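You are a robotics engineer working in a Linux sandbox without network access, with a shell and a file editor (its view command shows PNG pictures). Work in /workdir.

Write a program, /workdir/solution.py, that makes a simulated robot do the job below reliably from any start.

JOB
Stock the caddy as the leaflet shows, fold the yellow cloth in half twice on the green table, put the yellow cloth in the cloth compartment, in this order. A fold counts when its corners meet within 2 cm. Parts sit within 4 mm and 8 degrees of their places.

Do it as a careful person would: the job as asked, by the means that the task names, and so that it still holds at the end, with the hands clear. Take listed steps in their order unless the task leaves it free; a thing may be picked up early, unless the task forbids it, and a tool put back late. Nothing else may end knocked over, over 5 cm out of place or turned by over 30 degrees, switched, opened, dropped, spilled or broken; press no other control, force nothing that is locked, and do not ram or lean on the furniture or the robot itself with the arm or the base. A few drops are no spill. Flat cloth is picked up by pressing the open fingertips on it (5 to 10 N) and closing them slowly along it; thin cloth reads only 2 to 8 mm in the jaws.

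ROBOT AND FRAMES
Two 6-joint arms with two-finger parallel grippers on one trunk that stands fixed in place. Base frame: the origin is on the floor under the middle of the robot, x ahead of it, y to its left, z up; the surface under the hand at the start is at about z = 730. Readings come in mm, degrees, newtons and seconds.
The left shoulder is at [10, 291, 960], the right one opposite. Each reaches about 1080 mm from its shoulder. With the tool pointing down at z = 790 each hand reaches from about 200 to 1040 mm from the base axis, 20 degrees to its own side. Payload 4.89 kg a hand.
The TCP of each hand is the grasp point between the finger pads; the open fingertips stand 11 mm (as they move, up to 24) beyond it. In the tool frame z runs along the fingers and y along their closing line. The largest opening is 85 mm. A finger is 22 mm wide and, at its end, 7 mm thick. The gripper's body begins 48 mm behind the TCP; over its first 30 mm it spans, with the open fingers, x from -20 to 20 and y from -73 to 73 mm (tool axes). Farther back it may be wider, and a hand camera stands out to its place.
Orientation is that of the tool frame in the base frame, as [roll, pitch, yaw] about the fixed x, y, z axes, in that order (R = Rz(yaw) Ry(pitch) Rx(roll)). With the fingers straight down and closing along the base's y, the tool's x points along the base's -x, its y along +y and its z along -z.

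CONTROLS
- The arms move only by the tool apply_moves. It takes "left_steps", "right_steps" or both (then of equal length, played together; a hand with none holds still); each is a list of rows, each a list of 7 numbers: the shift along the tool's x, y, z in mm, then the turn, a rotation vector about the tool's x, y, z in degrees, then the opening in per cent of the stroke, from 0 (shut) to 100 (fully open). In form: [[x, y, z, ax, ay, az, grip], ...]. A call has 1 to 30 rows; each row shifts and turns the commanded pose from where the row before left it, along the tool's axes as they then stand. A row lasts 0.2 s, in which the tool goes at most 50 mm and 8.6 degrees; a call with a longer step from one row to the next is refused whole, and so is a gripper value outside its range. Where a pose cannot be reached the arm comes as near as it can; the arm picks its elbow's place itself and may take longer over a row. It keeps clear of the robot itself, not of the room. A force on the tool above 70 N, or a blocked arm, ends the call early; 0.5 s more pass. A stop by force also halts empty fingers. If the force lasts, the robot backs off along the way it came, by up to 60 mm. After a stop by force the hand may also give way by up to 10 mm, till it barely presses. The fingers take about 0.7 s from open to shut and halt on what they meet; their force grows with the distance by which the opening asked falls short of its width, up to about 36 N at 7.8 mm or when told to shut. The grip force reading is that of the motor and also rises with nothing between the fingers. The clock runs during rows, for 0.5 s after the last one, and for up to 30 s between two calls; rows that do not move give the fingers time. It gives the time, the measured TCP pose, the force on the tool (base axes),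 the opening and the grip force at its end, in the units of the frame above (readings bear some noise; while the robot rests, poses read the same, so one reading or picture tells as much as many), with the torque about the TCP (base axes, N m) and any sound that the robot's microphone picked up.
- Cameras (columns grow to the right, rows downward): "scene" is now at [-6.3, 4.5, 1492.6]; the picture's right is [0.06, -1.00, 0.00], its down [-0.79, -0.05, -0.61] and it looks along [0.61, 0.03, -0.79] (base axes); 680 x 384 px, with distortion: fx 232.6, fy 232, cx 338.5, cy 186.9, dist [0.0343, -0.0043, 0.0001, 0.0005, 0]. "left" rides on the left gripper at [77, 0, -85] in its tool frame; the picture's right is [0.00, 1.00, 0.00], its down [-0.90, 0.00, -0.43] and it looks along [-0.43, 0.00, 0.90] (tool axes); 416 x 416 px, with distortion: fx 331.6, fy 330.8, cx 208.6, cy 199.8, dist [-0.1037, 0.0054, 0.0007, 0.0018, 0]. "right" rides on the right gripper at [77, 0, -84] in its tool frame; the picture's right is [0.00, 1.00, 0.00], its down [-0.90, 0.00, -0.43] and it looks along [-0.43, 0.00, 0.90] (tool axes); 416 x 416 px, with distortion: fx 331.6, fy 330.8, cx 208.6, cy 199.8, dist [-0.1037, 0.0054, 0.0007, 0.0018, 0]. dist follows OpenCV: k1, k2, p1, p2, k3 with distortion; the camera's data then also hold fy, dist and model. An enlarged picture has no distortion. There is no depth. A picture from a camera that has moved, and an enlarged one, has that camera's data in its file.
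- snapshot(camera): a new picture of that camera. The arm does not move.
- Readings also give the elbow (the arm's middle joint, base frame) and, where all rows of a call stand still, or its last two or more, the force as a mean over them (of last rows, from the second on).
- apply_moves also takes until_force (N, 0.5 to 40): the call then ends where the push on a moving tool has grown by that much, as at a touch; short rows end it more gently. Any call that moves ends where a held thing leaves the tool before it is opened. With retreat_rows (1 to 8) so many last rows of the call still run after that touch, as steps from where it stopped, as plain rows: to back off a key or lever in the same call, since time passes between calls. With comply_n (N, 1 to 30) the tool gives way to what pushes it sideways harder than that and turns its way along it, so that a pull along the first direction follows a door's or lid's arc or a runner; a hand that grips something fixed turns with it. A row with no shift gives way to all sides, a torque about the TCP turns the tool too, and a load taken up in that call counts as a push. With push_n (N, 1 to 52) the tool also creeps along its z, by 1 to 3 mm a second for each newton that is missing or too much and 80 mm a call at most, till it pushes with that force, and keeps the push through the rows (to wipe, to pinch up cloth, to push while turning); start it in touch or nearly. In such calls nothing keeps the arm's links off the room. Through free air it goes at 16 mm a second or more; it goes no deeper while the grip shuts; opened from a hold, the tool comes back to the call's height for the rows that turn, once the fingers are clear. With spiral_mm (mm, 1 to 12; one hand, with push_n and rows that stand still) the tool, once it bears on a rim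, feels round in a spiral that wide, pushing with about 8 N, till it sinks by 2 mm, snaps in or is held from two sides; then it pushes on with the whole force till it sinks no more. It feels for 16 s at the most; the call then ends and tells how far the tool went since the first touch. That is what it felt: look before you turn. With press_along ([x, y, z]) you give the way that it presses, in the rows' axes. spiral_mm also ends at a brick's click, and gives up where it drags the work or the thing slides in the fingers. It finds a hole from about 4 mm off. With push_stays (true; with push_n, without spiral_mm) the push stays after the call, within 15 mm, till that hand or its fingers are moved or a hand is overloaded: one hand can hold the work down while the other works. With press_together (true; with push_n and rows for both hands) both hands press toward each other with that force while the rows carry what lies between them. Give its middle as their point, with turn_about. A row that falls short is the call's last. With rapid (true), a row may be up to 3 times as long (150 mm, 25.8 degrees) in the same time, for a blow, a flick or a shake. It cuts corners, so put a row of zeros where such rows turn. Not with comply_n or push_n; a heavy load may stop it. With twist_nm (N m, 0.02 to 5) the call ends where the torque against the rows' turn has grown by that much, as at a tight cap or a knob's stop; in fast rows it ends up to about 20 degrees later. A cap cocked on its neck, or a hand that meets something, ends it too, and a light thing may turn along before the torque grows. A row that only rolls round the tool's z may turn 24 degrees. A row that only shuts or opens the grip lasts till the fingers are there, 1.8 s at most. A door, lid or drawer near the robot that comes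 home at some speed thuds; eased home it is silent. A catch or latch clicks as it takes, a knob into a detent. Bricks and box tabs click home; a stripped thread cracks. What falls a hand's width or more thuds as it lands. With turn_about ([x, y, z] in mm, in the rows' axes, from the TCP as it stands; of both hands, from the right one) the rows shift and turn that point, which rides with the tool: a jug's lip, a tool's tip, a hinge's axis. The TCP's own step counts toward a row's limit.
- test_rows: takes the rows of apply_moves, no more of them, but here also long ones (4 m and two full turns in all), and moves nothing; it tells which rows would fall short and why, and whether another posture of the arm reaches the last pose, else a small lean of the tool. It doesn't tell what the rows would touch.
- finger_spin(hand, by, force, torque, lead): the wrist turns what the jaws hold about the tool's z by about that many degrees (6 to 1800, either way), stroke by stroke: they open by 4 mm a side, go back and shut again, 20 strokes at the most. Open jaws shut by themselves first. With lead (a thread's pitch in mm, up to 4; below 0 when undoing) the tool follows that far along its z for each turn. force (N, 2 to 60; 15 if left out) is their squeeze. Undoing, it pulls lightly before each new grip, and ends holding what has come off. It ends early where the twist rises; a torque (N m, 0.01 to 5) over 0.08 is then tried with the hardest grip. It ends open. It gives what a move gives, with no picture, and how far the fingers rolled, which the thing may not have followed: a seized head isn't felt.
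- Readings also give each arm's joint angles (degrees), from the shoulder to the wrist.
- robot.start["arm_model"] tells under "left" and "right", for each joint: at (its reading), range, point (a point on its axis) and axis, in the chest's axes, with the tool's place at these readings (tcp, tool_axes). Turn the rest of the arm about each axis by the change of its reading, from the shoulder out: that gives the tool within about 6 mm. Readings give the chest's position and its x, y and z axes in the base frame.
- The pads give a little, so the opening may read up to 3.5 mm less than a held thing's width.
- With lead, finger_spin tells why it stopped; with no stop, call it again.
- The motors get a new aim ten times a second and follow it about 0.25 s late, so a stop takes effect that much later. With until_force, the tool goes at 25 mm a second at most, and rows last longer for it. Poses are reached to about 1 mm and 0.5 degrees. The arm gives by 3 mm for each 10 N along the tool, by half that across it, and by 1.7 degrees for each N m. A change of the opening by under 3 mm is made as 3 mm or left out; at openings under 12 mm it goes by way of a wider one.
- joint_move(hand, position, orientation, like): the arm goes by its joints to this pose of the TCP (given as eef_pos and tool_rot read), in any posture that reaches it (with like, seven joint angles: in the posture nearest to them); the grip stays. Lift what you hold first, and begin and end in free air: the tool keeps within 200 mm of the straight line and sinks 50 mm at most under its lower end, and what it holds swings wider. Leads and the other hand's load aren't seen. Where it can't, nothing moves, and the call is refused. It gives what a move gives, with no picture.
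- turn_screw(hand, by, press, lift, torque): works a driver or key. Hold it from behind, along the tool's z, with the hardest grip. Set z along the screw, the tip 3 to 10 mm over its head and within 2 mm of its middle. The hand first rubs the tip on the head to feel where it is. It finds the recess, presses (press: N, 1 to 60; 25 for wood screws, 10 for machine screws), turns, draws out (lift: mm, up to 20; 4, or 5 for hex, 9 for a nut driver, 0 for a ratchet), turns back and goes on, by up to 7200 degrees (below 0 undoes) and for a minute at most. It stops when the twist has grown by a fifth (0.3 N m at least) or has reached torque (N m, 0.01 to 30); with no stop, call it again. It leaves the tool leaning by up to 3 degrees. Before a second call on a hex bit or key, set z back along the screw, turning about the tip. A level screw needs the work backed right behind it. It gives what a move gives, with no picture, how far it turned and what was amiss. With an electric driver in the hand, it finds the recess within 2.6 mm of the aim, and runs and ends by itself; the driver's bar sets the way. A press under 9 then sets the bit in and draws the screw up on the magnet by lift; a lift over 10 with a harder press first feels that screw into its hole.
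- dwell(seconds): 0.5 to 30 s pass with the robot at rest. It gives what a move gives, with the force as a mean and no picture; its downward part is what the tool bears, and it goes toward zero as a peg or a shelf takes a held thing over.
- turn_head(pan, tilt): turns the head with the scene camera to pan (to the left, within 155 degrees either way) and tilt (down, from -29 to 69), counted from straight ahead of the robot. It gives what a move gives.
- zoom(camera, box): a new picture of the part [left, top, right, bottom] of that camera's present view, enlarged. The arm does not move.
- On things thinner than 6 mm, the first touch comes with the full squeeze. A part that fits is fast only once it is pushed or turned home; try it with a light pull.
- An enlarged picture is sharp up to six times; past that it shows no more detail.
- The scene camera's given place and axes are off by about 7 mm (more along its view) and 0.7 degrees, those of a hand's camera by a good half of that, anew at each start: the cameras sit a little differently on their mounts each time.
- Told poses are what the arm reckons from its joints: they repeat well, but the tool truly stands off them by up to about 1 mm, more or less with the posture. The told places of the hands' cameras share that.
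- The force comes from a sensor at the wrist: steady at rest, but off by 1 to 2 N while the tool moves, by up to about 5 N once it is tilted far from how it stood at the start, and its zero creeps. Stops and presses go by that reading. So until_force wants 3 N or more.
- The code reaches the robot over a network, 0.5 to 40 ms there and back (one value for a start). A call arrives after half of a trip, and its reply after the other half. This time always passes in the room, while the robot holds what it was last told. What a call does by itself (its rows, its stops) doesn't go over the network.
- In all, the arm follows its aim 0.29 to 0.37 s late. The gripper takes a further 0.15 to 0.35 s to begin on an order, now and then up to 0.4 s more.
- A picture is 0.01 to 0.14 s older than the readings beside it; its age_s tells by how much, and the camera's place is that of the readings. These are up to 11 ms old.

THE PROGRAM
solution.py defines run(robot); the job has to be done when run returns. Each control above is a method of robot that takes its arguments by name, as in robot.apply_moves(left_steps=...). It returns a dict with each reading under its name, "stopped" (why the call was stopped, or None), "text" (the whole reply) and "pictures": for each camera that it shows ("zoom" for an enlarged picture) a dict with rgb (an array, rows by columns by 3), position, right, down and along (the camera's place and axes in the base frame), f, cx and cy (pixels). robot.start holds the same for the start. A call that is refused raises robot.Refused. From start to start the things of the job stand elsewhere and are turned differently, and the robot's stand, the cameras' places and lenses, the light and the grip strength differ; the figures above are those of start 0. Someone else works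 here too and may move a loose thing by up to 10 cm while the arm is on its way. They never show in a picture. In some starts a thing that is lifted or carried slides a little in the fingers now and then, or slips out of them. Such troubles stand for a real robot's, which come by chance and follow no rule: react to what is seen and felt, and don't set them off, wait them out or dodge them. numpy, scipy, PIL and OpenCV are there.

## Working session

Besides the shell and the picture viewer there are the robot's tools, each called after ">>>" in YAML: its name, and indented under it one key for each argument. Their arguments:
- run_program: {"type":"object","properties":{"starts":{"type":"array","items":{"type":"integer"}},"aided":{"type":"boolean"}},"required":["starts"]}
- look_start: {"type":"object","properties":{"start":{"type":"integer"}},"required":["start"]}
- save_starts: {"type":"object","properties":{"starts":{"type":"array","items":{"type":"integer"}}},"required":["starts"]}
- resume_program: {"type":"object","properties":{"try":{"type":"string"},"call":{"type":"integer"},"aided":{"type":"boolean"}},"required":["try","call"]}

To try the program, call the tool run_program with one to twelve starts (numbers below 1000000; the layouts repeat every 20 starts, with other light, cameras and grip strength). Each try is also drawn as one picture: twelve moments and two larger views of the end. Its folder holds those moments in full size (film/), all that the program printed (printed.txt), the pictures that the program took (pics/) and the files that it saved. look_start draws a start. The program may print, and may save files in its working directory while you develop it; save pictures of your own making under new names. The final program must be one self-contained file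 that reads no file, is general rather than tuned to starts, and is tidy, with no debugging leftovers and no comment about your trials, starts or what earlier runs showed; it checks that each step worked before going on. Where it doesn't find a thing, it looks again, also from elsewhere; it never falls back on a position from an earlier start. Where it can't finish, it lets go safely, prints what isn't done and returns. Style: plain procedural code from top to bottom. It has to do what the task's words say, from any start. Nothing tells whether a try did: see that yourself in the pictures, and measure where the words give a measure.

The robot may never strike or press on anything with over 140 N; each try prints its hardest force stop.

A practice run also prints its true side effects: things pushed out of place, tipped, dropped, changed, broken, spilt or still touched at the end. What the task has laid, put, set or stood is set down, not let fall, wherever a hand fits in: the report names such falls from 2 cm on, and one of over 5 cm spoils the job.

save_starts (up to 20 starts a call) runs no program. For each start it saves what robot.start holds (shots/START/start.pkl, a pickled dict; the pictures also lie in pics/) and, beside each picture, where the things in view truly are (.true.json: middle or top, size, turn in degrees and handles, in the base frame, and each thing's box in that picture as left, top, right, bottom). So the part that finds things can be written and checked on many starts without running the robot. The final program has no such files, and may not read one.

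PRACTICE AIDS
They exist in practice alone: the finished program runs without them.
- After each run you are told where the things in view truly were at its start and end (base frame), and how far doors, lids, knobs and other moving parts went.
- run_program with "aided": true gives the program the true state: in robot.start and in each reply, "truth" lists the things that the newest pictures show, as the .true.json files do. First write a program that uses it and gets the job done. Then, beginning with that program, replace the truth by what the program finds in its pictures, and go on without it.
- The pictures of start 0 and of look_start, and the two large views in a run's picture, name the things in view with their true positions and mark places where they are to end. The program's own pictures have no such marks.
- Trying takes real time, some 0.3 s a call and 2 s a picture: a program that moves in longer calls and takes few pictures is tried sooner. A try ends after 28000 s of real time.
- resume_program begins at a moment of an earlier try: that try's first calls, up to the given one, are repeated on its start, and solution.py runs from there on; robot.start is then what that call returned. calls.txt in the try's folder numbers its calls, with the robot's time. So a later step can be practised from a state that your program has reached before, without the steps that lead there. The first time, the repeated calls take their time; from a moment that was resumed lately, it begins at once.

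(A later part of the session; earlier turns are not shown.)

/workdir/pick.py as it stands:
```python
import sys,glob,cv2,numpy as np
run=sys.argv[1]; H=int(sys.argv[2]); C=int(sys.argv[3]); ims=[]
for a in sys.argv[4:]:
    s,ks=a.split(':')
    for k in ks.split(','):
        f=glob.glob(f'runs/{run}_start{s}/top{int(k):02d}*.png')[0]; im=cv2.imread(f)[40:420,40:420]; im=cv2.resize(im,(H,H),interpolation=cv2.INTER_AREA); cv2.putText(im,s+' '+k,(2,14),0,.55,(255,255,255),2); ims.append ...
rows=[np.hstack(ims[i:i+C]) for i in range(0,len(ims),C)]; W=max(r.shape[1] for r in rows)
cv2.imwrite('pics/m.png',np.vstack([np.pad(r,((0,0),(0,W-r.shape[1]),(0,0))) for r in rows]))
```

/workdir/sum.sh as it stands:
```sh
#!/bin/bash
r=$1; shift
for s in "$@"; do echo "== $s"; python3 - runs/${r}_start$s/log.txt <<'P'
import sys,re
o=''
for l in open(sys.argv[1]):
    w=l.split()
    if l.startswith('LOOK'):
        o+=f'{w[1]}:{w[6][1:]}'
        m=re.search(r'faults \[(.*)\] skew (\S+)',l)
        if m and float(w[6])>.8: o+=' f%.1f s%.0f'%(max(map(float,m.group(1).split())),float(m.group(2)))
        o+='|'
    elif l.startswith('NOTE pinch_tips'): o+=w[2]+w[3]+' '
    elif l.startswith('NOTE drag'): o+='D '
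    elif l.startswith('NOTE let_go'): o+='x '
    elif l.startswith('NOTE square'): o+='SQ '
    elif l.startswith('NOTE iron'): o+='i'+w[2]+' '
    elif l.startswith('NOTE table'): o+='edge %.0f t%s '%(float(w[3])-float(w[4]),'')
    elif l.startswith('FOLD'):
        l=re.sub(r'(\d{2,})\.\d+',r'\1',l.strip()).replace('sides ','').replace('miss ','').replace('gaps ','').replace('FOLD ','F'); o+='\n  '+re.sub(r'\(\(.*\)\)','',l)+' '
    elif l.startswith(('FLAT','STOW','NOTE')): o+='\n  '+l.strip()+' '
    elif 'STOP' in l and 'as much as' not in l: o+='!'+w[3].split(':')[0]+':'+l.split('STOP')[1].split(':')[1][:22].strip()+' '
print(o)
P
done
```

```bash
cd /workdir && ./sum.sh 072 120 121 122 124 125 128 129 131 133 135 137 138
```

```text
== 120
edge -8 t 1:.32|D x 2:.44|vtt 3:.63|^rr 4:.98 f0.5 s10|SQ 5:.00 f0.6 s3|
  FLAT 139.9 (275 269 276 269 388 382) 3.1 6:.50|
  F1 1 True 171 [274 131 276 137] [1.6 -1.14 0.34 -0.67] 0.50 seam 5 (274 13 277 13 281 270) 7:.26|
  F2 12 True 199 [131 136 139 144] [1.18 1.12 2.2 5.9] 0.26 seam 11 (17 7 15 6 19 14)  
  NOTE wipe_corners 8:.24|
  F2 0 True 223 [130 134 129 140] [0.17 4.3 0.57 -1.6] 0.24 seam 13 (14 5 12 6 14 14)  9:.24|
  F2 10 True 252 [142 132 132 131] [1.24 0.97 4.5 0.20] 0.24 seam 20 (20 10 12 5 13 19)  
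  STOW scoop True [369.7 177.4] 400.1 0 3.1 (19 9 12 3 13 20) 10:.24|
  F2 1 True 296 [131 130 135 138] [6.2 5.0 0.32 1.47] 0.24 seam 8 (16 10 10 5 13 16)  [66 69 6.0] [-0.41 4.4] D x 11:.23|D x 12:.47|^tt 13:.79|^rr 
== 121
edge -7 t 1:.20|D x 2:.41|^tt x 3:.66|^rr 4:.85 f2.7 s2|i-150 i-53 i32 5:.88 f2.8 s6|^rr 6:.99 f0.8 s0|
  FLAT 191.6 (272 270 270 274 384 384) 0.49 7:.49|
  F1 1 True 226 [270 134 274 135] [0.89 -0.17 2.5 -0.80] 0.49 seam 6 (14 274 12 274 275 274) 8:.24|
  F2 12 True 253 [130 136 128 137] [2.7 1.46 2.5 -1.7] 0.24 seam 12 (4 13 6 18 15 17)  
  NOTE wipe_corners 9:.26|
  F2 0 False 276 [134 140 136 152] [11 8.6 -2.3 4.1] 0.26 seam 32 (2 16 21 35 18 33)  D x x 10:.53|^tt 11:.45|^tt 12:.88 f5.4 s-14|i-33 13:.97 f1.5 s-13|SQ 14:.99 f0.8 s-2|
  FLAT 401.3 (265 274 268 272 379 384) -2.0 15:.48|
  F1 1 False 429 [270 131 277 126] [-3.9 -4.5 4.0 2.5] 0.48 seam 14 (8 274 12 273 277 269) 16:.24|
  F2 12 True 457 [130 121 141 141] [4.2 -0.19 5.1 3.1] 0.24 seam 18 (6 17 16 7 20 6)  
  NOTE wipe_corners 17:.24|
  F2 0 False 480 [132 119 138 141] [3.4 0.55 4.4 3.1] 0.24 seam 12 (6 11 8 6 12 7)  
== 122
edge -9 t 1:.20|D x 2:.32|^rr 3:.85 f4.0 s-3|^rr 4:.99 f2.0 s8|SQ 5:.99 f1.9 s8|SQ 6:.00 f1.9 s4|i136 7:.00 f1.2 s0|i136 8:.99 f1.4 s1|^rr 9:.01 f2.4 s-7|i42 10:.00 f2.6 s-6|11:.00 f2.9 s-6|^rr 12:.00 f2.3 s6|i135 13:.00 f2.1 s5|^rr 14:.99 f1.5 s-6|i48 i136 15:.99 f0.6 s-6|SQ 16:.00 f0.7 s0|
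  FLAT 350.9 (268 275 269 278 386 385) 0.12 17:.50|
  F1 1 True 388 [273 135 276 135] [0.39 0.32 -0.71 -0.26] 0.50 seam 6 (9 277 4 277 278 276) 18:.25|
  F2 12 True 415 [134 137 138 139] [1.05 1.9 0.40 5.6] 0.25 seam 16 (8 9 8 16 8 12)  
  NOTE wipe_corners 19:.37|
  F2 0 False 439 [271 168 279 27] [-4.4 8.8 10 -12] 0.37 seam 57 (45 44 194 195 11 228)  
== 124
edge -9 t 1:.21|D x 2:.36|^tt 3:.78|^rr 4:.99 f0.9 s8|SQ 5:.00 f0.7 s4|
  FLAT 140.1 (276 267 275 267 386 381) 3.6 6:.50|
  F1 1 True 177 [272 135 276 137] [1.03 -0.64 1.9 1.14] 0.50 seam 4 (276 15 276 16 281 271) 7:.26|
  F2 12 True 205 [133 136 139 142] [0.98 1.24 1.09 5.9] 0.26 seam 18 (12 12 16 7 18 13)  
  NOTE wipe_corners 8:.25|
  F2 0 True 228 [136 136 130 139] [1.5 3.6 0.75 1.06] 0.25 seam 20 (5 10 12 6 8 3)  9:.25|
  F2 10 True 256 [140 136 136 132] [3.0 2.2 2.9 1.45] 0.25 seam 23 (6 10 22 12 11 12)  
  STOW scoop True [419.8 224.7] 449.8 0 3.2 (5 6 15 10 5 10) 10:.24|
  F2 1 True 299 [129 137 132 130] [-0.33 4.9 -0.10 -1.9] 0.24 seam 16 (5 7 13 8 12 9)  [75 71 6.0] [7.6 3.4] 
== 125
edge -7 t 1:.21|D x x 2:.43|vtt 3:.81 f4.2 s-45|^rr 4:.97 f0.9 s-2|i-136 i-46 i134 5:.98 f0.6 s-8|SQ 6:.99 f0.6 s-2|
  FLAT 188.0 (275 266 275 271 385 384) -2.0 7:.50|
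  F1 1 True 227 [272 136 275 134] [0.17 0.81 0.22 -0.62] 0.50 seam 4 (276 22 271 9 275 273) 8:.25|
  F2 12 True 256 [136 137 136 139] [1.36 1.6 1.33 4.8] 0.25 seam 19 (13 14 24 6 18 17)  
  NOTE wipe_corners 9:.31|
  F2 0 False 280 [182 168 147 163] [9.0 40 -11 18] 0.31 seam 67 (42 114 144 151 154 141)  D x 10:.47|vrt 11:.91 f3.5 s-15|SQ 12:.96 f1.3 s-7|SQ 13:.97 f0.8 s-2|
  FLAT 364.4 (276 275 250 269 385 371) -2.5 14:.49|
  F1 1 True 392 [271 138 273 129] [0.46 0.63 -0.98 1.9] 0.49 seam 6 (3 272 8 272 275 269) 15:.25|
  F2 12 True 421 [134 136 133 136] [3.8 1.30 2.0 1.11] 0.25 seam 4 (6 12 6 13 10 12)  
  NOTE wipe_corners 16:.43|
  F2 0 False 444 [126 284 132 245] [-6.8 -1.21 10 12] 0.43 seam 65 (180 104 214 160 82 317)  
== 128
edge -9 t 1:.30|D x 2:.36|vtt 3:.44|D x x 4:.43|vtt 5:.53|^rt 6:.63|^rt 7:.90 f5.5 s25|^rr 8:.99 f1.6 s-4|i-136 9:.00 f0.4 s0|
  FLAT 263.3 (276 267 273 269 385 383) 0.36 10:.50|
  F1 1 True 294 [273 136 276 136] [1.28 0.67 0.34 0.65] 0.50 seam 5 (276 15 275 8 276 276) 11:.25|
  F2 12 True 323 [132 137 131 145] [8.6 0.55 0.21 2.1] 0.25 seam 16 (33 28 17 2 17 33)  
  NOTE wipe_corners 12:.37|
  F2 0 False 346 [267 102 247 102] [2.2 9.4 -16 13] 0.37 seam 55 (221 242 66 71 55 290)  
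== 129
edge -8 t 1:.23|D x 2:.36|^tt 3:.75|^rr 4:.99 f0.8 s7|SQ 5:.99 f0.7 s2|
  FLAT 156.6 (271 274 265 274 384 383) 1.6 6:.49|
  F1 1 True 190 [271 129 277 134] [-0.48 -1.8 2.6 -0.36] 0.49 seam 7 (14 274 19 275 280 270) 7:.26|
  F2 12 True 218 [134 137 140 142] [1.43 2.1 4.2 6.2] 0.26 seam 20 (11 22 12 15 25 17)  
  NOTE wipe_corners 8:.25|
  F2 0 False 241 [135 135 133 141] [2.1 2.5 1.01 2.5] 0.25 seam 14 (9 14 10 8 13 11)  9:.25|
  F2 10 True 267 [143 135 135 135] [3.1 1.46 1.8 1.8] 0.25 seam 19 (10 18 10 9 14 13)  
  STOW scoop True [518.5 256.4] 550.0 18 3.3 (13 19 3 11 13 18) 10:.25|
  F2 1 True 311 [132 135 138 134] [1.26 7.5 2.0 2.3] 0.25 seam 9 (13 15 10 7 16 14)  [66 68 6.2] [2.7 3.6] 
== 131
edge -7 t 1:.22|D x 2:.49|^rt 3:.90 f8.0 s-10|i-40 4:.95 f1.2 s-17|SQ 5:.99 f0.9 s-9|SQ 6:.00 f0.8 s-2|
  FLAT 138.8 (272 274 272 275 390 382) -2.3 7:.50|
  F1 1 True 176 [272 134 272 136] [1.6 0.48 -0.98 0.01] 0.50 seam 4 (8 271 12 275 277 270) 8:.25|
  F2 12 True 204 [135 136 135 138] [1.14 1.7 1.6 4.2] 0.25 seam 20 (11 27 6 14 20 23)  
  NOTE wipe_corners !look_down:the force on the tool 9:.24|
  F2 0 False 230 [173 188 119 96] [2.4 49 -10 3.4] 0.24 seam 30 (28 81 75 29 95 9)  D x 10:.38|^tt 11:.49|^rt 12:.37|D x 13:.31|vrt 14:.73|^rr 
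== 133
edge -7 t 1:.21|D x 2:.40|^tt 3:.70|^rr 4:.88 f3.5 s12|i-42 i40 i136 5:.89 f3.8 s7|vrr 6:.95 f1.4 s-6|SQ 7:.97 f1.4 s-2|i-134 i-47 i45 8:.98 f1.5 s5|^rr 9:.98 f1.6 s-4|i-135 i-44 i45 i134 10:.99 f1.4 s-0|i-46 i44 11:.00 f0.8 s2|
  FLAT 361.0 (275 268 278 267 386 384) 2.2 12:.50|
  F1 1 False 400 [271 138 280 135] [0.90 0.24 4.1 -1.22] 0.50 seam 4 (277 28 278 26 281 276) 13:.25|
  F2 12 True 429 [135 138 138 134] [0.99 1.45 4.7 -0.24] 0.25 seam 14 (25 29 4 24 28 27)  
  NOTE wipe_corners 14:.24|
  F2 0 False 453 [138 136 129 134] [1.5 4.4 0.03 -0.31] 0.24 seam 22 (33 29 2 16 17 27)  15:.25|
  F2 10 True 482 [136 137 136 133] [-0.05 0.91 4.0 1.04] 0.25 seam 18 (34 29 2 16 17 27)  
  STOW scoop True [522.0 408.0] 549.7 6 3.6 (36 31 1 5 5 32) 16:.25|
  F2 1 False 527 [135 133 134 135] [1.9 4.2 1.7 1.23] 0.25 seam 31 (33 28 1 16 17 28)  [63 68 7.2] [0.43 7.5] 
== 135
edge -8 t 1:.26|D x 2:.44|^tt 3:.82 f5.9 s-48|^rr 4:.99 f0.8 s5|SQ !press:the force on the tool 5:.00 f0.6 s1|
  FLAT 149.0 (271 278 269 274 386 385) 0.83 6:.49|
  F1 1 True 186 [274 133 277 133] [0.10 -2.6 -1.12 -1.9] 0.49 seam 3 (9 277 15 272 278 272) 7:.25|
  F2 12 True 215 [135 136 134 137] [1.07 1.38 1.5 0.86] 0.25 seam 14 (4 9 9 12 11 13)  
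  NOTE wipe_corners 8:.24|
  F2 0 True 238 [137 135 130 134] [1.6 2.1 2.7 -0.60] 0.24 seam 14 (1 5 5 9 5 9)  9:.25|
  F2 10 True 265 [136 137 135 133] [1.03 0.55 2.3 2.8] 0.25 seam 18 (2 6 8 13 7 13)  
  STOW scoop False [320.1 404.3] 349.5 30 84.7 (2 6 8 13 7 13) 10:.25|
  F2 10 True 288 [135 137 136 133] [0.49 0.47 2.4 2.7] 0.25 seam 18 (2 6 8 14 7 14)  
  STOW scoop True [317.5 234.1] 349.5 24 3.1 (2 3 7 11 4 10) 11:.24|
  F2 1 True 332 [132 134 137 133] [-0.36 2.8 3.6 2.4] 0.24 seam 8 (4 8 8 11 10 12)  [66 74 8.2] [3.0 3.7] 
== 137
edge -7 t 1:.20|D x x 2:.30|vtt 3:.63|^rr 4:.95 f2.3 s7|i-40 i48 5:.97 f1.2 s7|SQ 6:.99 f0.9 s2|
  FLAT 176.2 (274 270 270 274 389 380) 2.4 7:.49|
  F1 1 True 214 [270 134 276 133] [0.75 0.20 -0.16 2.2] 0.49 seam 6 (275 11 272 9 281 266) 8:.25|
  F2 12 False 243 [133 138 141 136] [2.5 0.15 1.7 1.34] 0.25 seam 64 (12 19 20 9 27 9)  D x 9:.27|^tt 10:.17|D x 11:.18|D x 12:.22|vtt 13:.20|D x 
== 138
edge -9 t 1:.27|D x 2:.48|^rt 3:.75|^rr 4:.97 f1.5 s-10|SQ 5:.98 f1.1 s-3|i-44 6:.98 f1.0 s-7|SQ 7:.99 f1.0 s-3|
  FLAT 165.7 (276 271 272 267 386 382) -2.8 8:.50|
  F1 1 True 201 [271 136 275 135] [0.80 4.5 0.60 0.94] 0.50 seam 9 (275 11 275 9 276 273) 9:.24|
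  F2 12 True 229 [121 137 145 134] [0.27 1.09 2.9 3.7] 0.24 seam 24 (21 15 30 1 29 21)  
  NOTE wipe_corners 10:.38|
  F2 0 False 252 [130 195 113 263] [7.9 -12 2.2 9.9] 0.38 seam 71 (236 251 65 78 116 278)  ^tt 11:.67|^rr 12:.98 f3.3 s4|i-41 13:.99 f1.2 s-2|i-40 i50 14:.98 f1.1 s1|
  FLAT 348.9 (273 276 268 265 387 376) 1.06 15:.50|
  F1 1 True 383 [278 133 275 135] [0.16 2.9 7.9 0.79] 0.50 seam 19 (16 276 51 266 291 253) 16:.28|
  F2 12 False 411 [150 137 144 148] [15 3.4 1.7 4.1] 0.28 seam 67 (17 62 100 28 75 46)  
```

```bash
cd /workdir && for s in 122 125 128; do echo == $s; grep -n -A22 "NOTE wipe" runs/072_start$s/log.txt | head -24 | cut -c1-260; done
```

```text
== 122
243:NOTE wipe_corners
244-#174 421.3 appl touch:1313 (l [549.2 331.2 775.2] F [-0.10 0.30 -0.20] w 11.9 gf 0) (r [534.1 250.7 775.1] F [-0.20 -0.40 -0.80] w 11.9 gf 0)
245-   C ((544 390 4) (541 388 11) (550 387 9) (551 383 16))
246-#175 422.8 appl press:1279 (l [549.4 330.5 761.6] F [-0.20 0.40 0.70] w 11.9 gf 0) (r [535.1 250.8 762.8] F [-0.70 -0.50 -0.40] w 11.9 gf 0)
247-   C ((544 390 4) (541 388 11) (550 387 9) (551 383 16))
248-#176 423.9 appl press:1279 (l [549.5 330.7 760.5] F [0.00 0.30 0.50] w 11.9 gf 0) (r [534.9 250.8 761.7] F [-0.20 -0.50 -0.70] w 11.9 gf 0)
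249-   C ((544 390 4) (541 388 11) (550 387 9) (551 383 16))
250-#177 424.9 appl press:1279 (l [549.4 330.6 759.7] F [-0.10 0.20 0.20] w 11.9 gf 0) (r [535.1 250.8 760.6] F [-0.20 -0.80 -0.80] w 11.9 gf 0)
251-   C ((544 390 4) (541 388 11) (550 387 9) (552 383 17))
252-#178 426.0 appl press:1279 (l [549.4 330.5 758.5] F [0.30 0.30 0.10] w 11.9 gf 0) (r [534.9 250.9 759.6] F [-0.20 -0.60 -0.50] w 11.9 gf 0)
253-   C ((544 390 4) (541 388 11) (550 387 10) (552 383 16))
254-#179 427.1 appl press:1279 (l [549.4 330.7 757.7] F [0.00 0.20 2.1] w 11.9 gf 0) (r [535.1 250.7 758.6] F [0.10 -0.80 -0.10] w 11.9 gf 0)
255-   C ((544 390 4) (541 388 11) (550 386 10) (552 382 17))
256-#180 430.4 appl wipe_corners:1680 (l [543.0 397.6 757.3] F [-1.00 -25.0 10.6] w 12.2 gf 0) (r [533.7 257.5 758.1] F [-0.40 19.7 0.30] w 12.2 gf 0)
257-   C ((540 417 0) (538 420 1) (545 429 3) (546 439 14))
258-#181 431.5 appl wipe_corners:1681 (l [542.1 397.3 836.1] F [-1.5 -18.6 1.00] w 12.2 gf 0) (r [533.3 257.1 840.6] F [-0.30 19.7 -2.6] w 12.2 gf 0)
259-   C ((540 391 1) (538 392 6) (545 398 5) (549 436 90))
260-#182 436.2 appl look_down:1097 (l [565.0 293.6 1114.1] F [0.20 -0.80 -0.20] w 85.0 gf 0) (r [540.4 -33.8 991.4] F [-0.60 -0.60 -0.70] w 85.3 gf 0)
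261-   C ((530 325 12) (568 304 1) (530 326 1) (472 511 7))
262-#183 None snap snapshot:331
263-LOOK 19 run t 436.2 open 0.37 sides [168.0 279.7 27.9 271.2] miss [8.8 10.6 -12.2 -4.4] gaps (45 44 194 195 11 228)
264-#184 439.6 appl travel:318 (l [478.7 601.8 871.5] F [0.90 0.80 -2.3] w 85.0 gf 0)
265-   C ((530 325 12) (568 304 1) (530 326 1) (472 511 7))
== 125
158:NOTE wipe_corners
159-#104 262.2 appl touch:1313 (l [653.6 379.9 775.6] F [-0.30 -0.80 0.30] w 12.5 gf 0) (r [638.9 300.2 776.1] F [-0.20 1.30 0.10] w 12.0 gf 0)
160-   C ((655 430 14) (645 438 15) (646 438 1) (659 430 19))
161-#105 263.7 appl press:1279 (l [653.9 380.1 761.3] F [-0.70 -0.60 0.10] w 12.5 gf 0) (r [639.2 300.5 762.9] F [0.50 1.20 0.30] w 12.0 gf 0)
162-   C ((655 430 14) (645 438 15) (646 438 1) (659 430 19))
163-#106 264.8 appl press:1279 (l [653.8 380.2 760.5] F [-0.30 -0.70 0.50] w 12.5 gf 0) (r [639.3 300.6 762.2] F [1.10 1.10 0.20] w 12.0 gf 0)
164-   C ((655 430 15) (645 438 15) (646 438 1) (659 429 19))
165-#107 265.9 appl press:1279 (l [653.9 380.3 759.7] F [-0.50 -0.60 -0.10] w 12.5 gf 0) (r [639.2 300.6 760.4] F [0.70 1.00 -0.60] w 12.0 gf 0)
166-   C ((655 430 15) (645 438 15) (646 438 1) (659 429 20))
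167-#108 266.9 appl press:1279 (l [653.8 380.3 757.8] F [-0.30 -0.60 0.90] w 12.5 gf 0) (r [638.9 300.6 759.2] F [0.50 1.10 0.30] w 12.0 gf 0)
168-   C ((655 431 11) (646 438 14) (644 438 1) (659 431 16))
169-#109 268.0 appl press:1279 (l [653.8 380.4 757.6] F [-0.20 -1.00 2.5] w 12.5 gf 0) (r [638.8 300.3 758.2] F [0.70 1.6 1.40] w 12.0 gf 0)
170-   C ((655 431 11) (646 438 14) (644 438 1) (659 431 16))
171-#110 271.3 appl wipe_corners:1680 (l [647.0 446.4 757.3] F [-1.00 -24.5 9.1] w 12.7 gf 0) (r [637.3 306.9 757.7] F [1.40 20.9 1.9] w 12.5 gf 0)
172-   C ((646 480 4) (640 473 1) (640 470 0) (648 484 23))
173-#111 272.4 appl wipe_corners:1681 (l [646.9 446.4 835.4] F [-1.6 -19.4 0.30] w 12.7 gf 0) (r [637.1 306.6 839.8] F [1.40 20.7 -1.7] w 12.0 gf 0)
174-   C ((652 451 10) (644 449 8) (644 447 1) (654 483 96))
175-#112 277.1 appl look_down:1097 (l [669.1 343.0 1114.4] F [0.40 -0.10 0.10] w 85.3 gf 0) (r [599.5 14.3 989.8] F [-0.10 -0.20 -0.70] w 85.3 gf 0)
176-   C ((601 368 7) (640 353 7) (729 282 1) (603 219 32))
177-#113 None snap snapshot:331
178-LOOK 9 run t 277.1 open 0.31 sides [182.8 168.9 147.1 163.7] miss [9.0 40.1 -11.7 18.9] gaps (42 114 144 151 154 141)
179-#114 280.0 appl travel:318 (l [604.4 484.5 867.6] F [-1.8 -1.40 -1.6] w 85.3 gf 0)
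180-   C ((601 368 7) (640 353 7) (729 282 1) (603 219 32))
--
== 128
183:NOTE wipe_corners
184-#124 328.5 appl touch:1313 (l [496.0 243.3 776.2] F [-0.40 -0.40 0.40] w 12.4 gf 0) (r [482.5 163.7 776.4] F [0.30 -1.8 1.30] w 12.0 gf 0)
185-   C ((489 297 1) (499 277 25) (495 303 16) (487 297 2))
186-#125 330.1 appl press:1279 (l [496.2 243.5 761.1] F [-0.20 0.90 0.10] w 12.4 gf 0) (r [482.2 163.5 762.5] F [0.10 -1.9 1.7] w 12.0 gf 0)
187-   C ((489 297 1) (499 277 25) (495 303 16) (487 297 2))
188-#126 331.2 appl press:1279 (l [496.2 243.4 759.2] F [-0.30 0.60 -0.10] w 12.4 gf 0) (r [482.2 163.4 761.5] F [0.20 -2.0 1.5] w 12.0 gf 0)
189-   C ((489 297 1) (499 277 24) (495 303 16) (487 297 1))
190-#127 332.3 appl press:1279 (l [496.1 243.3 758.6] F [-0.10 0.50 0.70] w 12.4 gf 0) (r [482.0 163.6 760.4] F [0.20 -2.1 1.5] w 12.0 gf 0)
191-   C ((489 297 1) (499 276 24) (495 303 16) (486 297 2))
192-#128 333.3 appl press:1279 (l [496.3 243.5 757.8] F [-0.60 0.40 3.4] w 12.4 gf 0) (r [482.2 163.4 759.4] F [0.50 -2.0 1.40] w 12.0 gf 0)
193-   C ((489 297 1) (499 276 24) (495 303 16) (486 297 1))
194-#129 334.4 appl press:1279 (l [496.2 243.5 757.8] F [-0.40 0.10 2.8] w 12.4 gf 0) (r [482.3 163.3 758.4] F [0.00 -2.3 3.0] w 12.0 gf 0)
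195-   C ((489 297 1) (499 276 24) (495 303 16) (486 297 1))
196-#130 337.6 appl wipe_corners:1680 (l [489.5 311.7 757.0] F [0.30 -23.8 9.3] w 12.4 gf 0) (r [480.8 169.7 757.7] F [-0.10 17.1 5.1] w 12.4 gf 0)
197-   C ((485 318 0) (496 324 24) (493 343 9) (483 319 0))
198-#131 338.7 appl wipe_corners:1681 (l [489.6 312.6 839.3] F [-0.20 -18.8 0.00] w 12.8 gf 1) (r [480.6 169.6 839.3] F [-0.30 17.1 0.10] w 12.4 gf 0)
199-   C ((489 300 1) (494 324 99) (494 321 9) (487 301 1))
200-#132 343.4 appl look_down:1097 (l [510.8 207.3 1118.9] F [-0.10 0.10 -1.00] w 84.8 gf 0) (r [483.5 -121.3 990.3] F [0.70 0.10 0.30] w 84.8 gf 0)
201-   C ((494 249 1) (484 469 22) (443 231 11) (483 179 8))
202-#133 None snap snapshot:331
203-LOOK 12 run t 343.4 open 0.37 sides [102.4 247.1 102.6 267.8] miss [9.4 -16.2 13.2 2.2] gaps (221 242 66 71 55 290)
204-#134 346.9 appl travel:318 (l [508.7 579.0 870.1] F [-0.20 2.0 -0.70] w 84.8 gf 0)
205-   C ((494 249 1) (484 469 22) (443 231 11) (483 179 8))
```

```bash
cd /workdir && python3 pick.py 072 230 8 137:7,8,9,10,11,12,13 138:9 133:12,13,14,16 131:8,9 128:11 121:8 && for s in 120 124 129; do echo == $s; grep -A16 "NOTE wipe" runs/072_start$s/log.txt | grep -E "wipe_corners:" | cut -c1-200; done; grep -A22 "NOTE wipe" runs/072_start131/log.txt | cut -c1-260
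```

```text
== 120
#90 214.5 appl wipe_corners:1680 (l [551.6 353.5 756.8] F [0.20 -8.9 9.9] w 12.0 gf 0) (r [538.6 203.6 757.7] F [2.0 2.7 6.0] w 12.0 gf 0)
#91 215.6 appl wipe_corners:1681 (l [551.8 356.6 839.4] F [0.50 -0.50 -0.30] w 12.0 gf 0) (r [538.4 201.0 839.2] F [1.9 -2.0 0.40] w 12.0 gf 0)
== 124
#92 220.3 appl wipe_corners:1680 (l [602.1 354.7 756.1] F [-0.30 -4.5 5.0] w 12.4 gf 0) (r [578.8 203.0 758.3] F [-0.40 1.6 6.1] w 12.0 gf 0)
#93 221.5 appl wipe_corners:1681 (l [601.6 356.0 840.3] F [0.10 0.10 -0.50] w 12.4 gf 0) (r [578.4 202.7 840.3] F [-0.20 1.10 -1.20] w 12.0 gf 0)
== 129
#98 232.9 appl wipe_corners:1680 (l [693.8 357.8 755.5] F [1.20 -2.7 4.0] w 11.9 gf 0) (r [690.1 203.6 758.4] F [-1.00 1.5 7.0] w 11.6 gf 0)
#99 234.0 appl wipe_corners:1681 (l [692.9 358.3 839.6] F [0.40 -0.20 -0.90] w 11.9 gf 0) (r [690.1 203.3 839.1] F [-0.50 -0.40 -0.60] w 11.6 gf 0)
NOTE wipe_corners
#85 210.4 appl touch:1313 (l [505.4 375.8 775.0] F [0.10 0.30 1.00] w 12.0 gf 0) (r [491.3 296.3 775.9] F [-1.10 -0.10 0.30] w 12.0 gf 0)
   C ((507 431 18) (514 423 19) (499 437 1) (499 435 7))
#86 211.9 appl press:1279 (l [506.7 375.1 760.7] F [0.00 0.20 1.00] w 12.0 gf 0) (r [490.9 295.0 762.8] F [-1.00 -0.70 -0.80] w 12.0 gf 0)
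   C ((507 431 18) (514 423 19) (499 437 1) (499 435 7))
#87 213.0 appl press:1279 (l [506.8 375.1 759.7] F [-0.40 0.30 0.90] w 12.0 gf 0) (r [491.0 295.1 760.8] F [-1.10 -0.50 -0.40] w 12.0 gf 0)
   C ((507 431 18) (514 423 19) (499 437 1) (499 435 7))
#88 214.1 appl press:1279 (l [506.8 375.1 758.8] F [-0.30 0.30 1.10] w 12.0 gf 0) (r [491.1 295.0 759.9] F [-1.00 -0.60 -0.40] w 12.0 gf 0)
   C ((507 431 18) (515 422 19) (499 437 1) (499 435 7))
#89 215.2 appl press:1279 (l [507.1 375.2 757.7] F [-0.30 0.10 3.2] w 12.0 gf 0) (r [491.0 295.0 758.4] F [-0.70 -0.20 1.40] w 12.0 gf 0)
   C ((508 431 18) (515 422 18) (499 437 1) (499 435 7))
#90 216.3 appl press:1279 (l [507.1 375.2 757.6] F [-0.30 0.10 3.7] w 12.0 gf 0) (r [490.9 294.9 758.3] F [-0.70 0.10 2.5] w 12.0 gf 0)
   C ((508 431 18) (515 422 18) (499 437 1) (499 434 7))
#91 219.7 appl wipe_corners:1680 (l [500.5 442.0 757.1] F [-0.90 -27.6 14.2] w 12.4 gf 0) (r [489.7 301.9 758.3] F [-0.20 20.8 4.4] w 12.4 gf 0)
   C ((499 477 15) (505 475 25) (496 462 0) (496 462 1))
#92 220.8 appl wipe_corners:1681 (l [499.0 441.4 835.1] F [-1.20 -19.3 0.70] w 12.4 gf 0) (r [489.9 301.1 839.7] F [-0.70 19.2 -1.9] w 12.0 gf 0)
   C ((503 449 12) (510 474 97) (500 440 1) (500 440 2))
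#93 222.2 appl look_down:1097 (l [500.8 430.9 924.8] F [-0.90 -0.40 1.00] w 12.0 gf 0) (r [488.8 286.0 921.1] F [-1.20 -0.20 -1.10] w 12.0 gf 0) STOP 5 (left hand): the force on the tool passed its limit at 70 N (th
     TEXT stops so far: 1, the hardest at 70 N
   C ((473 367 12) (484 342 17) (565 343 16) (490 344 11))
#94 224.7 appl look_down:1098 (r [495.2 12.4 990.4] F [0.50 0.50 -1.20] w 85.2 gf 0)
     TEXT stops so far: 1, the hardest at 70 N
   C ((473 367 12) (484 342 17) (565 343 16) (490 344 11))
```

View /workdir/pics/m.png

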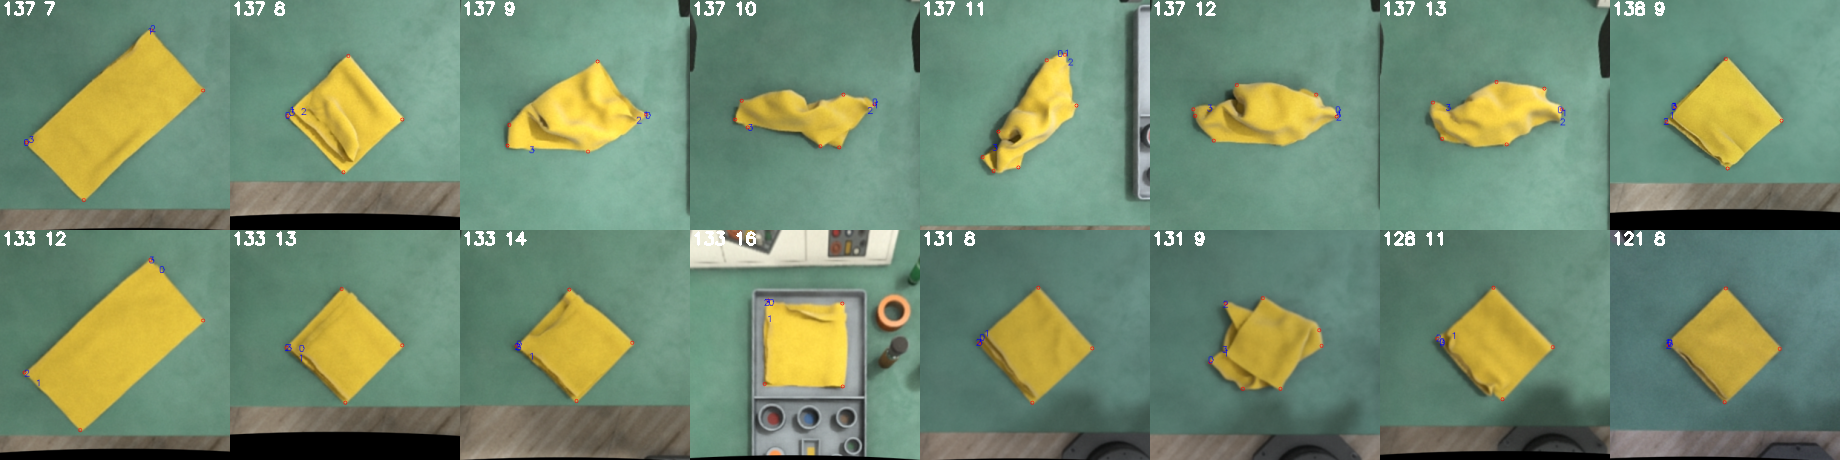

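```bash
cd /workdir && grep -B8 -A8 "STOP 5\|STOP.*limit" runs/072_start135/log.txt | grep -v "^   C" | cut -c1-330 | head -50; cat src/b_move.py
```

```text
#56 None snap snapshot:331
LOOK 4 spread t 130.4 open 0.99 sides [271.9 274.8 266.7 272.6] miss [0.97 -1.40 -3.0 3.8] gaps (271 274 267 273 388 379) faults [0.39 0.28 0.66 0.78] skew 5.2
NOTE square_up 5.2
#57 135.1 appl touch:1313 (l [423.4 398.1 774.5] F [-0.50 0.30 0.40] w 31.7 gf 0) (r [634.5 208.7 773.1] F [-0.80 -0.10 0.40] w 31.7 gf 0)
#58 136.9 appl press:1279 (l [425.3 400.2 755.0] F [-1.40 -0.50 1.10] w 31.7 gf 1) (r [635.2 208.1 754.7] F [-2.1 -0.60 7.5] w 31.7 gf 1)
#59 138.0 appl press:1279 (l [425.7 400.3 754.4] F [-1.6 0.20 25.1] w 32.9 gf 4) (r [634.9 207.9 754.9] F [-0.80 0.40 1.8] w 31.7 gf 0)
#60 139.1 appl press:1279 (l [425.5 400.0 754.9] F [-0.30 -0.20 1.9] w 31.7 gf 0) (r [635.1 208.3 754.7] F [-2.0 0.00 6.0] w 31.7 gf 0)
#61 141.2 appl press:1279 (l [425.8 400.1 754.7] F [-0.60 0.80 -6.0] w 31.7 gf 0) (r [634.9 208.1 754.8] F [-1.00 0.50 3.0] w 31.7 gf 0)
#62 142.2 appl press:1279 (l [426.5 400.1 754.9] F [0.70 0.60 0.50] w 31.7 gf 0) (r [634.9 208.2 754.9] F [-1.10 0.40 1.6] w 31.7 gf 0) STOP 2 (left hand): the force on the tool passed its limit at 70 N (th
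     TEXT stops so far: 1, the hardest at 70 N
#63 143.3 appl square_up:1559 (l [423.8 403.2 754.5] F [-0.20 -1.5 4.6] w 31.7 gf 0) (r [637.9 205.8 754.8] F [-0.80 1.7 3.2] w 31.7 gf 0)
     TEXT stops so far: 1, the hardest at 70 N
#64 145.3 appl square_up:1560 (l [423.6 403.5 820.3] F [-0.30 0.30 -0.40] w 31.7 gf 0) (r [638.0 205.3 819.2] F [-0.60 0.30 0.10] w 31.7 gf 0)
     TEXT stops so far: 1, the hardest at 70 N
#65 149.0 appl look_down:1097 (l [567.5 313.4 1120.5] F [-1.30 0.30 0.10] w 85.2 gf 0) (r [541.3 -17.4 988.7] F [-0.90 0.10 0.30] w 85.2 gf 0)
     TEXT stops so far: 1, the hardest at 70 N
#66 None snap snapshot:331

# ---------------------------------------------------------------- the arms

def shoulder(hand):
    return np.array([60.0, 420.0 * SIDE[hand], 960.0])


def wrist(hand, p, R):
    """The wrist's middle seen from the shoulder, the normal of the arm's plane and the axis that bends the wrist."""
    centre = p - 242 * R[:, 2] - shoulder(hand)
    swing = heading(centre) + SIDE[hand] * np.degrees(np.arcsin(min(1.0, 134 / norm(centre[:2]))))
    normal = flat(way(swing + 90))
    return centre, normal, unit(np.cross(R[:, 2], normal))


def stretch_and_roll(hand, p, R):
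    """How far the arm has to stretch for a pose, and the angle of its last joint."""
    centre, normal, axis = wrist(hand, p, R)
    span = centre - 100 * axis
    roll = np.degrees(np.arctan2(-R[:, 0] @ np.cross(axis, R[:, 2]), -R[:, 0] @ axis))
    return norm(span - normal * (span @ normal)), SIDE[hand] * roll


def reachable(hand, p, R):
    stretch, roll = stretch_and_roll(hand, p, R)
    return STRETCH[0] < stretch < STRETCH[1] and abs(roll) < 160


def arm_line(hand, p, R):
    """Points along the arm from the elbow to the gripper's body."""
    centre, normal, axis = wrist(hand, p, R)
    bend = centre - 100 * axis
    forearm = bend + SIDE[hand] * 127 * normal
    span = forearm - normal * (forearm @ normal)
    length = min(norm(span), 816)
    along = (length ** 2 + 425 ** 2 - 392 ** 2) / (2 * length)
    elbow = along * unit(span) + np.sqrt(max(0, 425 ** 2 - along ** 2)) * np.cross(unit(span), normal)
    joints = [elbow, forearm, bend, centre, centre + 142 * R[:, 2]]
    return shoulder(hand) + np.vstack([np.linspace(a, b, 8) for a, b in zip(joints, joints[1:])])


def lines_apart(one, other):
    """Whether the two arms, given by their lines, have room beside each other."""
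    return np.linalg.norm(one[:, None] - other, axis=2).min() > 135


def finger_length(opening):
    """How far the fingertips stand beyond the TCP."""
    return np.sqrt(57.15 ** 2 - (opening / 2 - 4.9) ** 2) - 32.9


@cache
def hand_points(opening):
    """Points all over the fingers, the gripper, the camera and the wrist, in the tool frame."""
    tip, jaw = finger_length(opening), opening / 2
    boxes = [((-11, 11), (jaw, jaw + 8), (tip - 20, tip)), ((-11, 11), (jaw, jaw + 14), (tip - 40, tip - 20)),
             ((-14, 14), (jaw, jaw + 28), (-48, tip - 40)), ((-20, 20), (0, max(jaw + 31, 62)), (-78, -48)),
             ((-38, 38), (0, 50), (-150, -78)), ((50, 102), (0, 23), (-115, -74)), ((-45, 45), (0, 45), (-290, -150))]
    half = np.vstack([np.stack(np.meshgrid(*[np.linspace(a, b, int((b - a) / 14) + 2) for a, b in box]), -1).reshape(-1, 3)
                      for box in boxes])
    return np.vstack([half, half * [1, -1, 1]])


def box_gap(local, half):
    beyond = abs(local) - half
    return (np.linalg.norm(np.maximum(beyond, 0), axis=1) + np.minimum(beyond.max(1), 0)).min(initial=np.inf)


def in_compartment(points, margin=0):
    local = (points[..., :2] - in_caddy(COMPARTMENT)[:2]) @ spin(S['caddy'][2])[:2, :2]
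    return (abs(local) < COMPARTMENT_HALF + margin).all(-1)


def clearance(points, but=None):
    """The least distance from the points to the caddy, the leaflet and the parts."""
    foot, angle = S['leaflet']
    gaps = [box_gap((points[~in_compartment(points, -10)] - in_caddy([0, 0, 12])) @ spin(S['caddy'][2]), (*CADDY_HALF, 12)),
            box_gap((points - foot) @ spin(angle) @ turn([0, 20, 0]) - [70, 0, 141], (76, 216, 147))]
    for name, pose in S['parts'].items():
        if name != but:
            local = (points - middle(name, pose)) @ pose[1]
            if name == 'fuse pack':
                gaps.append(box_gap(local, (*FUSE_HALF, height(name) / 2)))
            else:
                gaps.append(box_gap(np.c_[np.hypot(local[:, 0], local[:, 1]), local[:, 2]], (radius(name), height(name) / 2)))
    return min(gaps)


def call(control, **arguments):
    reply = getattr(S['robot'], control)(**arguments)
    if 'left_eef_pos' in reply:
        S['reply'] = reply
    return reply


def width(hand):
    return S['reply'][hand + '_width']


def force(hand):
    return np.array(S['reply'][hand + '_ft_force'], float)


def torque(hand):
    return np.array(S['reply'][hand + '_ft_torque'], float)


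def measured(hand):
    angles = S['reply'][hand + '_tool_rot']
    return np.array(S['reply'][hand + '_eef_pos'], float), Rotation.from_euler('xyz', angles, degrees=True).as_matrix()


def move(ways, step=45, wait=0, **options):
    """Move hands together along straight lines. ways gives each hand's stations (position, rotation, opening),
    where None or nothing keeps a value. Tells whether the move ran to its end."""
    aims = {hand: S['aim'][hand] for hand in ways}
    rows = {hand: [] for hand in ways}
    for stations in zip(*ways.values()):
        legs, count = {}, 1
        for hand, station in zip(ways, stations):
            p, R, opening = (*station, None, None)[:3]
            p0, R0 = aims[hand]
            aims[hand] = (p0 if p is None else np.array(p, float), R0 if R is None else R)
            if opening is not None:
                S['grip'][hand] = float(np.clip(opening / 0.85, 0, 100))
            legs[hand] = (R0, aims[hand][0] - p0, Rotation.from_matrix(R0.T @ aims[hand][1]).as_rotvec(degrees=True))
            count = max(count, int(np.ceil(norm(legs[hand][1]) / step)), int(np.ceil(norm(legs[hand][2]) / 8)))
        for hand, (R0, shift, rotation) in legs.items():
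            rows[hand] += [[*(shift @ R0 @ turn(rotation * i / count) / count).tolist(), *(rotation / count).tolist(),
                            S['grip'][hand]] for i in range(count)]
    for hand in ways:
        rows[hand] += [[0, 0, 0, 0, 0, 0, S['grip'][hand]]] * wait
    for first in range(0, len(rows[hand]), 30):
        steps = {hand + '_steps': rows[hand][first:first + 30] for hand in ways}
        if call('apply_moves', **steps, **options)['stopped']:
            break
    misses = {hand: norm(measured(hand)[0] - aims[hand][0]) for hand in ways}
    for hand in ways:
        exact = not S['reply']['stopped'] and 'push_n' not in options and misses[hand] < 8
        S['aim'][hand] = aims[hand] if exact else measured(hand)
    return not S['reply']['stopped'] and max(misses.values()) < 25


def go(hand, p=None, R=None, opening=None, **options):
    return move({hand: [(p, R, opening)]}, **options)


def shifted(hand, shift):
    return S['aim'][hand][0] + shift


def lifted(hand, z):
    """The hand's position, raised to a height over the table if it is lower."""
    return shifted(hand, UP * max(0.0, TABLE + z - S['aim'][hand][0][2]))


def route(hand, start, goal):
    """Stations from one pose to another that turn the last joint through its middle, not against its stop."""
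    first, last = (stretch_and_roll(hand, *pose)[1] for pose in (start, goal))
    if abs(last - first) < 140:
        return [goal]
    return [((start[0] + goal[0]) / 2, goal[1] @ spin(SIDE[hand] * (last - first) / 2)), goal]


def along_route(stations):
    """Poses on the way through the stations."""
    for (p0, R0), (p1, R1) in zip(stations, stations[1:]):
        rotation = Rotation.from_matrix(R0.T @ R1).as_rotvec(degrees=True)
        for share in np.linspace(0, 1, int(norm(p1 - p0) / 25 + norm(rotation) / 20) + 2):
            yield p0 + share * (p1 - p0), R0 @ turn(share * rotation)


def ways_apart(ways):
    """Whether both arms have room beside each other as they go through their stations together."""
    for share in np.arange(0.25, len(ways['left']), 0.25):
        lines = []
        for hand in HANDS:
            (p0, R0), (p1, R1) = (station[:2] for station in ([S['aim'][hand]] + ways[hand])[int(share):int(share) + 2])
            rotation = Rotation.from_matrix(R0.T @ R1).as_rotvec(degrees=True)
            lines.append(arm_line(hand, p0 + share % 1 * (p1 - p0), R0 @ turn(share % 1 * rotation)))
        if not lines_apart(*lines):
            return False
    return True


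def travel(hand, p, R, opening=None, then=()):
    """Take an empty hand to a pose over the things on the table, and on through further stations."""
    points = hand_points(85)
    for z in (150, 220, 290, 360):
        first = (lifted(hand, z), S['aim'][hand][1])
        stations = [first] + route(hand, first, (p + UP * max(0, TABLE + z - p[2]), R))
        if 'leaflet' not in S or min(clearance(q + points @ A.T) for q, A in along_route(stations)) > 8:
            break
    stations = [first] + [(q, A, opening) for q, A in stations[1:] + [(p, R)]]
    return move({hand: stations + list(then)}, wait=1)


def park(hand):
    travel(hand, np.array(PARKED[hand], float), down())


def view(point, R, distance):
    """The pose from which a hand's camera sees a point a little above the picture's middle."""
    return point - R @ (CAMERA + distance * np.array([-0.27, 0, 0.963])), R


def snapshot(hand):
    return remounted(call('snapshot', camera=hand)['pictures'][hand], S['mount'][hand])


def head_picture(point=None, size=0):
    """The head's whole picture, or an enlarged one that spans about this size around a point."""
    if point is None:
        pic = S['wide'] = call('snapshot', camera='scene')['pictures']['scene']
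    else:
        wide = S['wide']
        u, v = project(wide, point - S['head shift'])
        half = size / 2 * wide['f'] / ((point - wide['position']) @ wide['along'])
        box = np.clip([u - 1.77 * half, v - half, u + 1.77 * half, v + half], 0, wide['rgb'].shape[1::-1] * 2)
        pic = call('zoom', camera='scene', box=[int(edge) for edge in box])['pictures']['zoom']
    return dict(pic, position=pic['position'] + S['head shift'])
```

```bash
cd /workdir && grep -H "passed its limit" runs/06[0-9]_*/log.txt runs/07*/log.txt | grep -v TEXT | sed 's/runs.//; s/.log.txt//' | cut -c1-190
```

```text
063_start55:#180 318.9 appl press:1265 (l [403.4 222.8 755.1] F [-1.30 1.10 9.8] w 20.0 gf 0) STOP 2 (left hand): the force on the tool passed its limit at 70 N (th
063_start55:#191 343.3 appl press:1265 (l [422.1 402.7 755.5] F [0.20 0.20 1.10] w 19.6 gf 0) STOP 2 (left hand): the force on the tool passed its limit at 70 N (th
063_start55:#192 344.2 appl press:1265 (l [421.9 402.7 755.4] F [0.10 0.30 1.8] w 19.6 gf 0) STOP 2 (left hand): the force on the tool passed its limit at 70 N (th
063_start55:#193 345.2 appl press:1265 (l [422.0 402.6 755.6] F [-0.50 0.20 1.5] w 19.6 gf 0) STOP 2 (left hand): the force on the tool passed its limit at 70 N (th
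065_start75:#208 404.3 appl press:1266 (l [440.3 390.3 754.6] F [-1.40 0.60 -0.20] w 32.0 gf 0) (r [659.9 218.0 754.1] F [0.60 -0.90 2.5] w 32.0 gf 0) STOP 1 (left hand): the force on the to
065_start75:#220 423.8 appl press:1266 (l [442.1 390.0 754.3] F [-0.30 0.10 4.0] w 32.0 gf 0) (r [663.1 214.5 754.1] F [0.60 -0.10 0.60] w 32.0 gf 0) STOP 2 (left hand): the force on the too
069_start98:#297 595.6 appl let_go:1325 (l [705.7 382.1 803.6] F [-0.10 1.10 -0.40] w 44.5 gf 0) (r [729.3 108.4 820.9] F [-0.80 0.80 5.6] w 44.5 gf 0) STOP 10 (right hand): the force on the
069_start98:#304 610.1 appl let_go:1325 (l [705.7 381.6 808.1] F [0.10 1.40 -0.40] w 44.1 gf 0) (r [729.4 110.1 820.4] F [-1.00 1.30 5.9] w 44.1 gf 0) STOP 10 (right hand): the force on the 
069_start98:#311 625.8 appl let_go:1325 (l [705.6 381.3 804.6] F [0.30 1.00 -0.10] w 44.5 gf 0) (r [731.8 108.4 820.5] F [-1.30 0.30 5.3] w 44.5 gf 0) STOP 10 (right hand): the force on the 
069_start98:#318 640.5 appl let_go:1325 (l [706.1 380.1 807.3] F [0.00 0.80 -0.60] w 44.1 gf 0) (r [728.7 108.5 819.9] F [-0.10 1.10 5.5] w 44.5 gf 0) STOP 10 (right hand): the force on the 
071_start109:#124 290.6 appl stretch_edge:1537 (l [489.6 294.6 1027.4] F [-0.10 -1.7 1.40] w 2.1 gf 6) (r [492.1 29.5 1029.3] F [0.40 2.2 -0.90] w 2.4 gf 7) STOP 10 (left hand): the force on
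071_start115:#144 337.2 appl press:1279 (l [428.8 392.0 754.9] F [1.40 -1.00 2.0] w 28.1 gf 1) STOP 2 (left hand): the force on the tool passed its limit at 70 N (th
071_start115:#145 338.8 appl press:1279 (l [427.8 391.8 755.2] F [-0.70 -0.60 1.10] w 28.1 gf 1) STOP 2 (left hand): the force on the tool passed its limit at 70 N (th
072_start131:#93 222.2 appl look_down:1097 (l [500.8 430.9 924.8] F [-0.90 -0.40 1.00] w 12.0 gf 0) (r [488.8 286.0 921.1] F [-1.20 -0.20 -1.10] w 12.0 gf 0) STOP 5 (left hand): the force on
072_start135:#62 142.2 appl press:1279 (l [426.5 400.1 754.9] F [0.70 0.60 0.50] w 31.7 gf 0) (r [634.9 208.2 754.9] F [-1.10 0.40 1.6] w 31.7 gf 0) STOP 2 (left hand): the force on the tool
```

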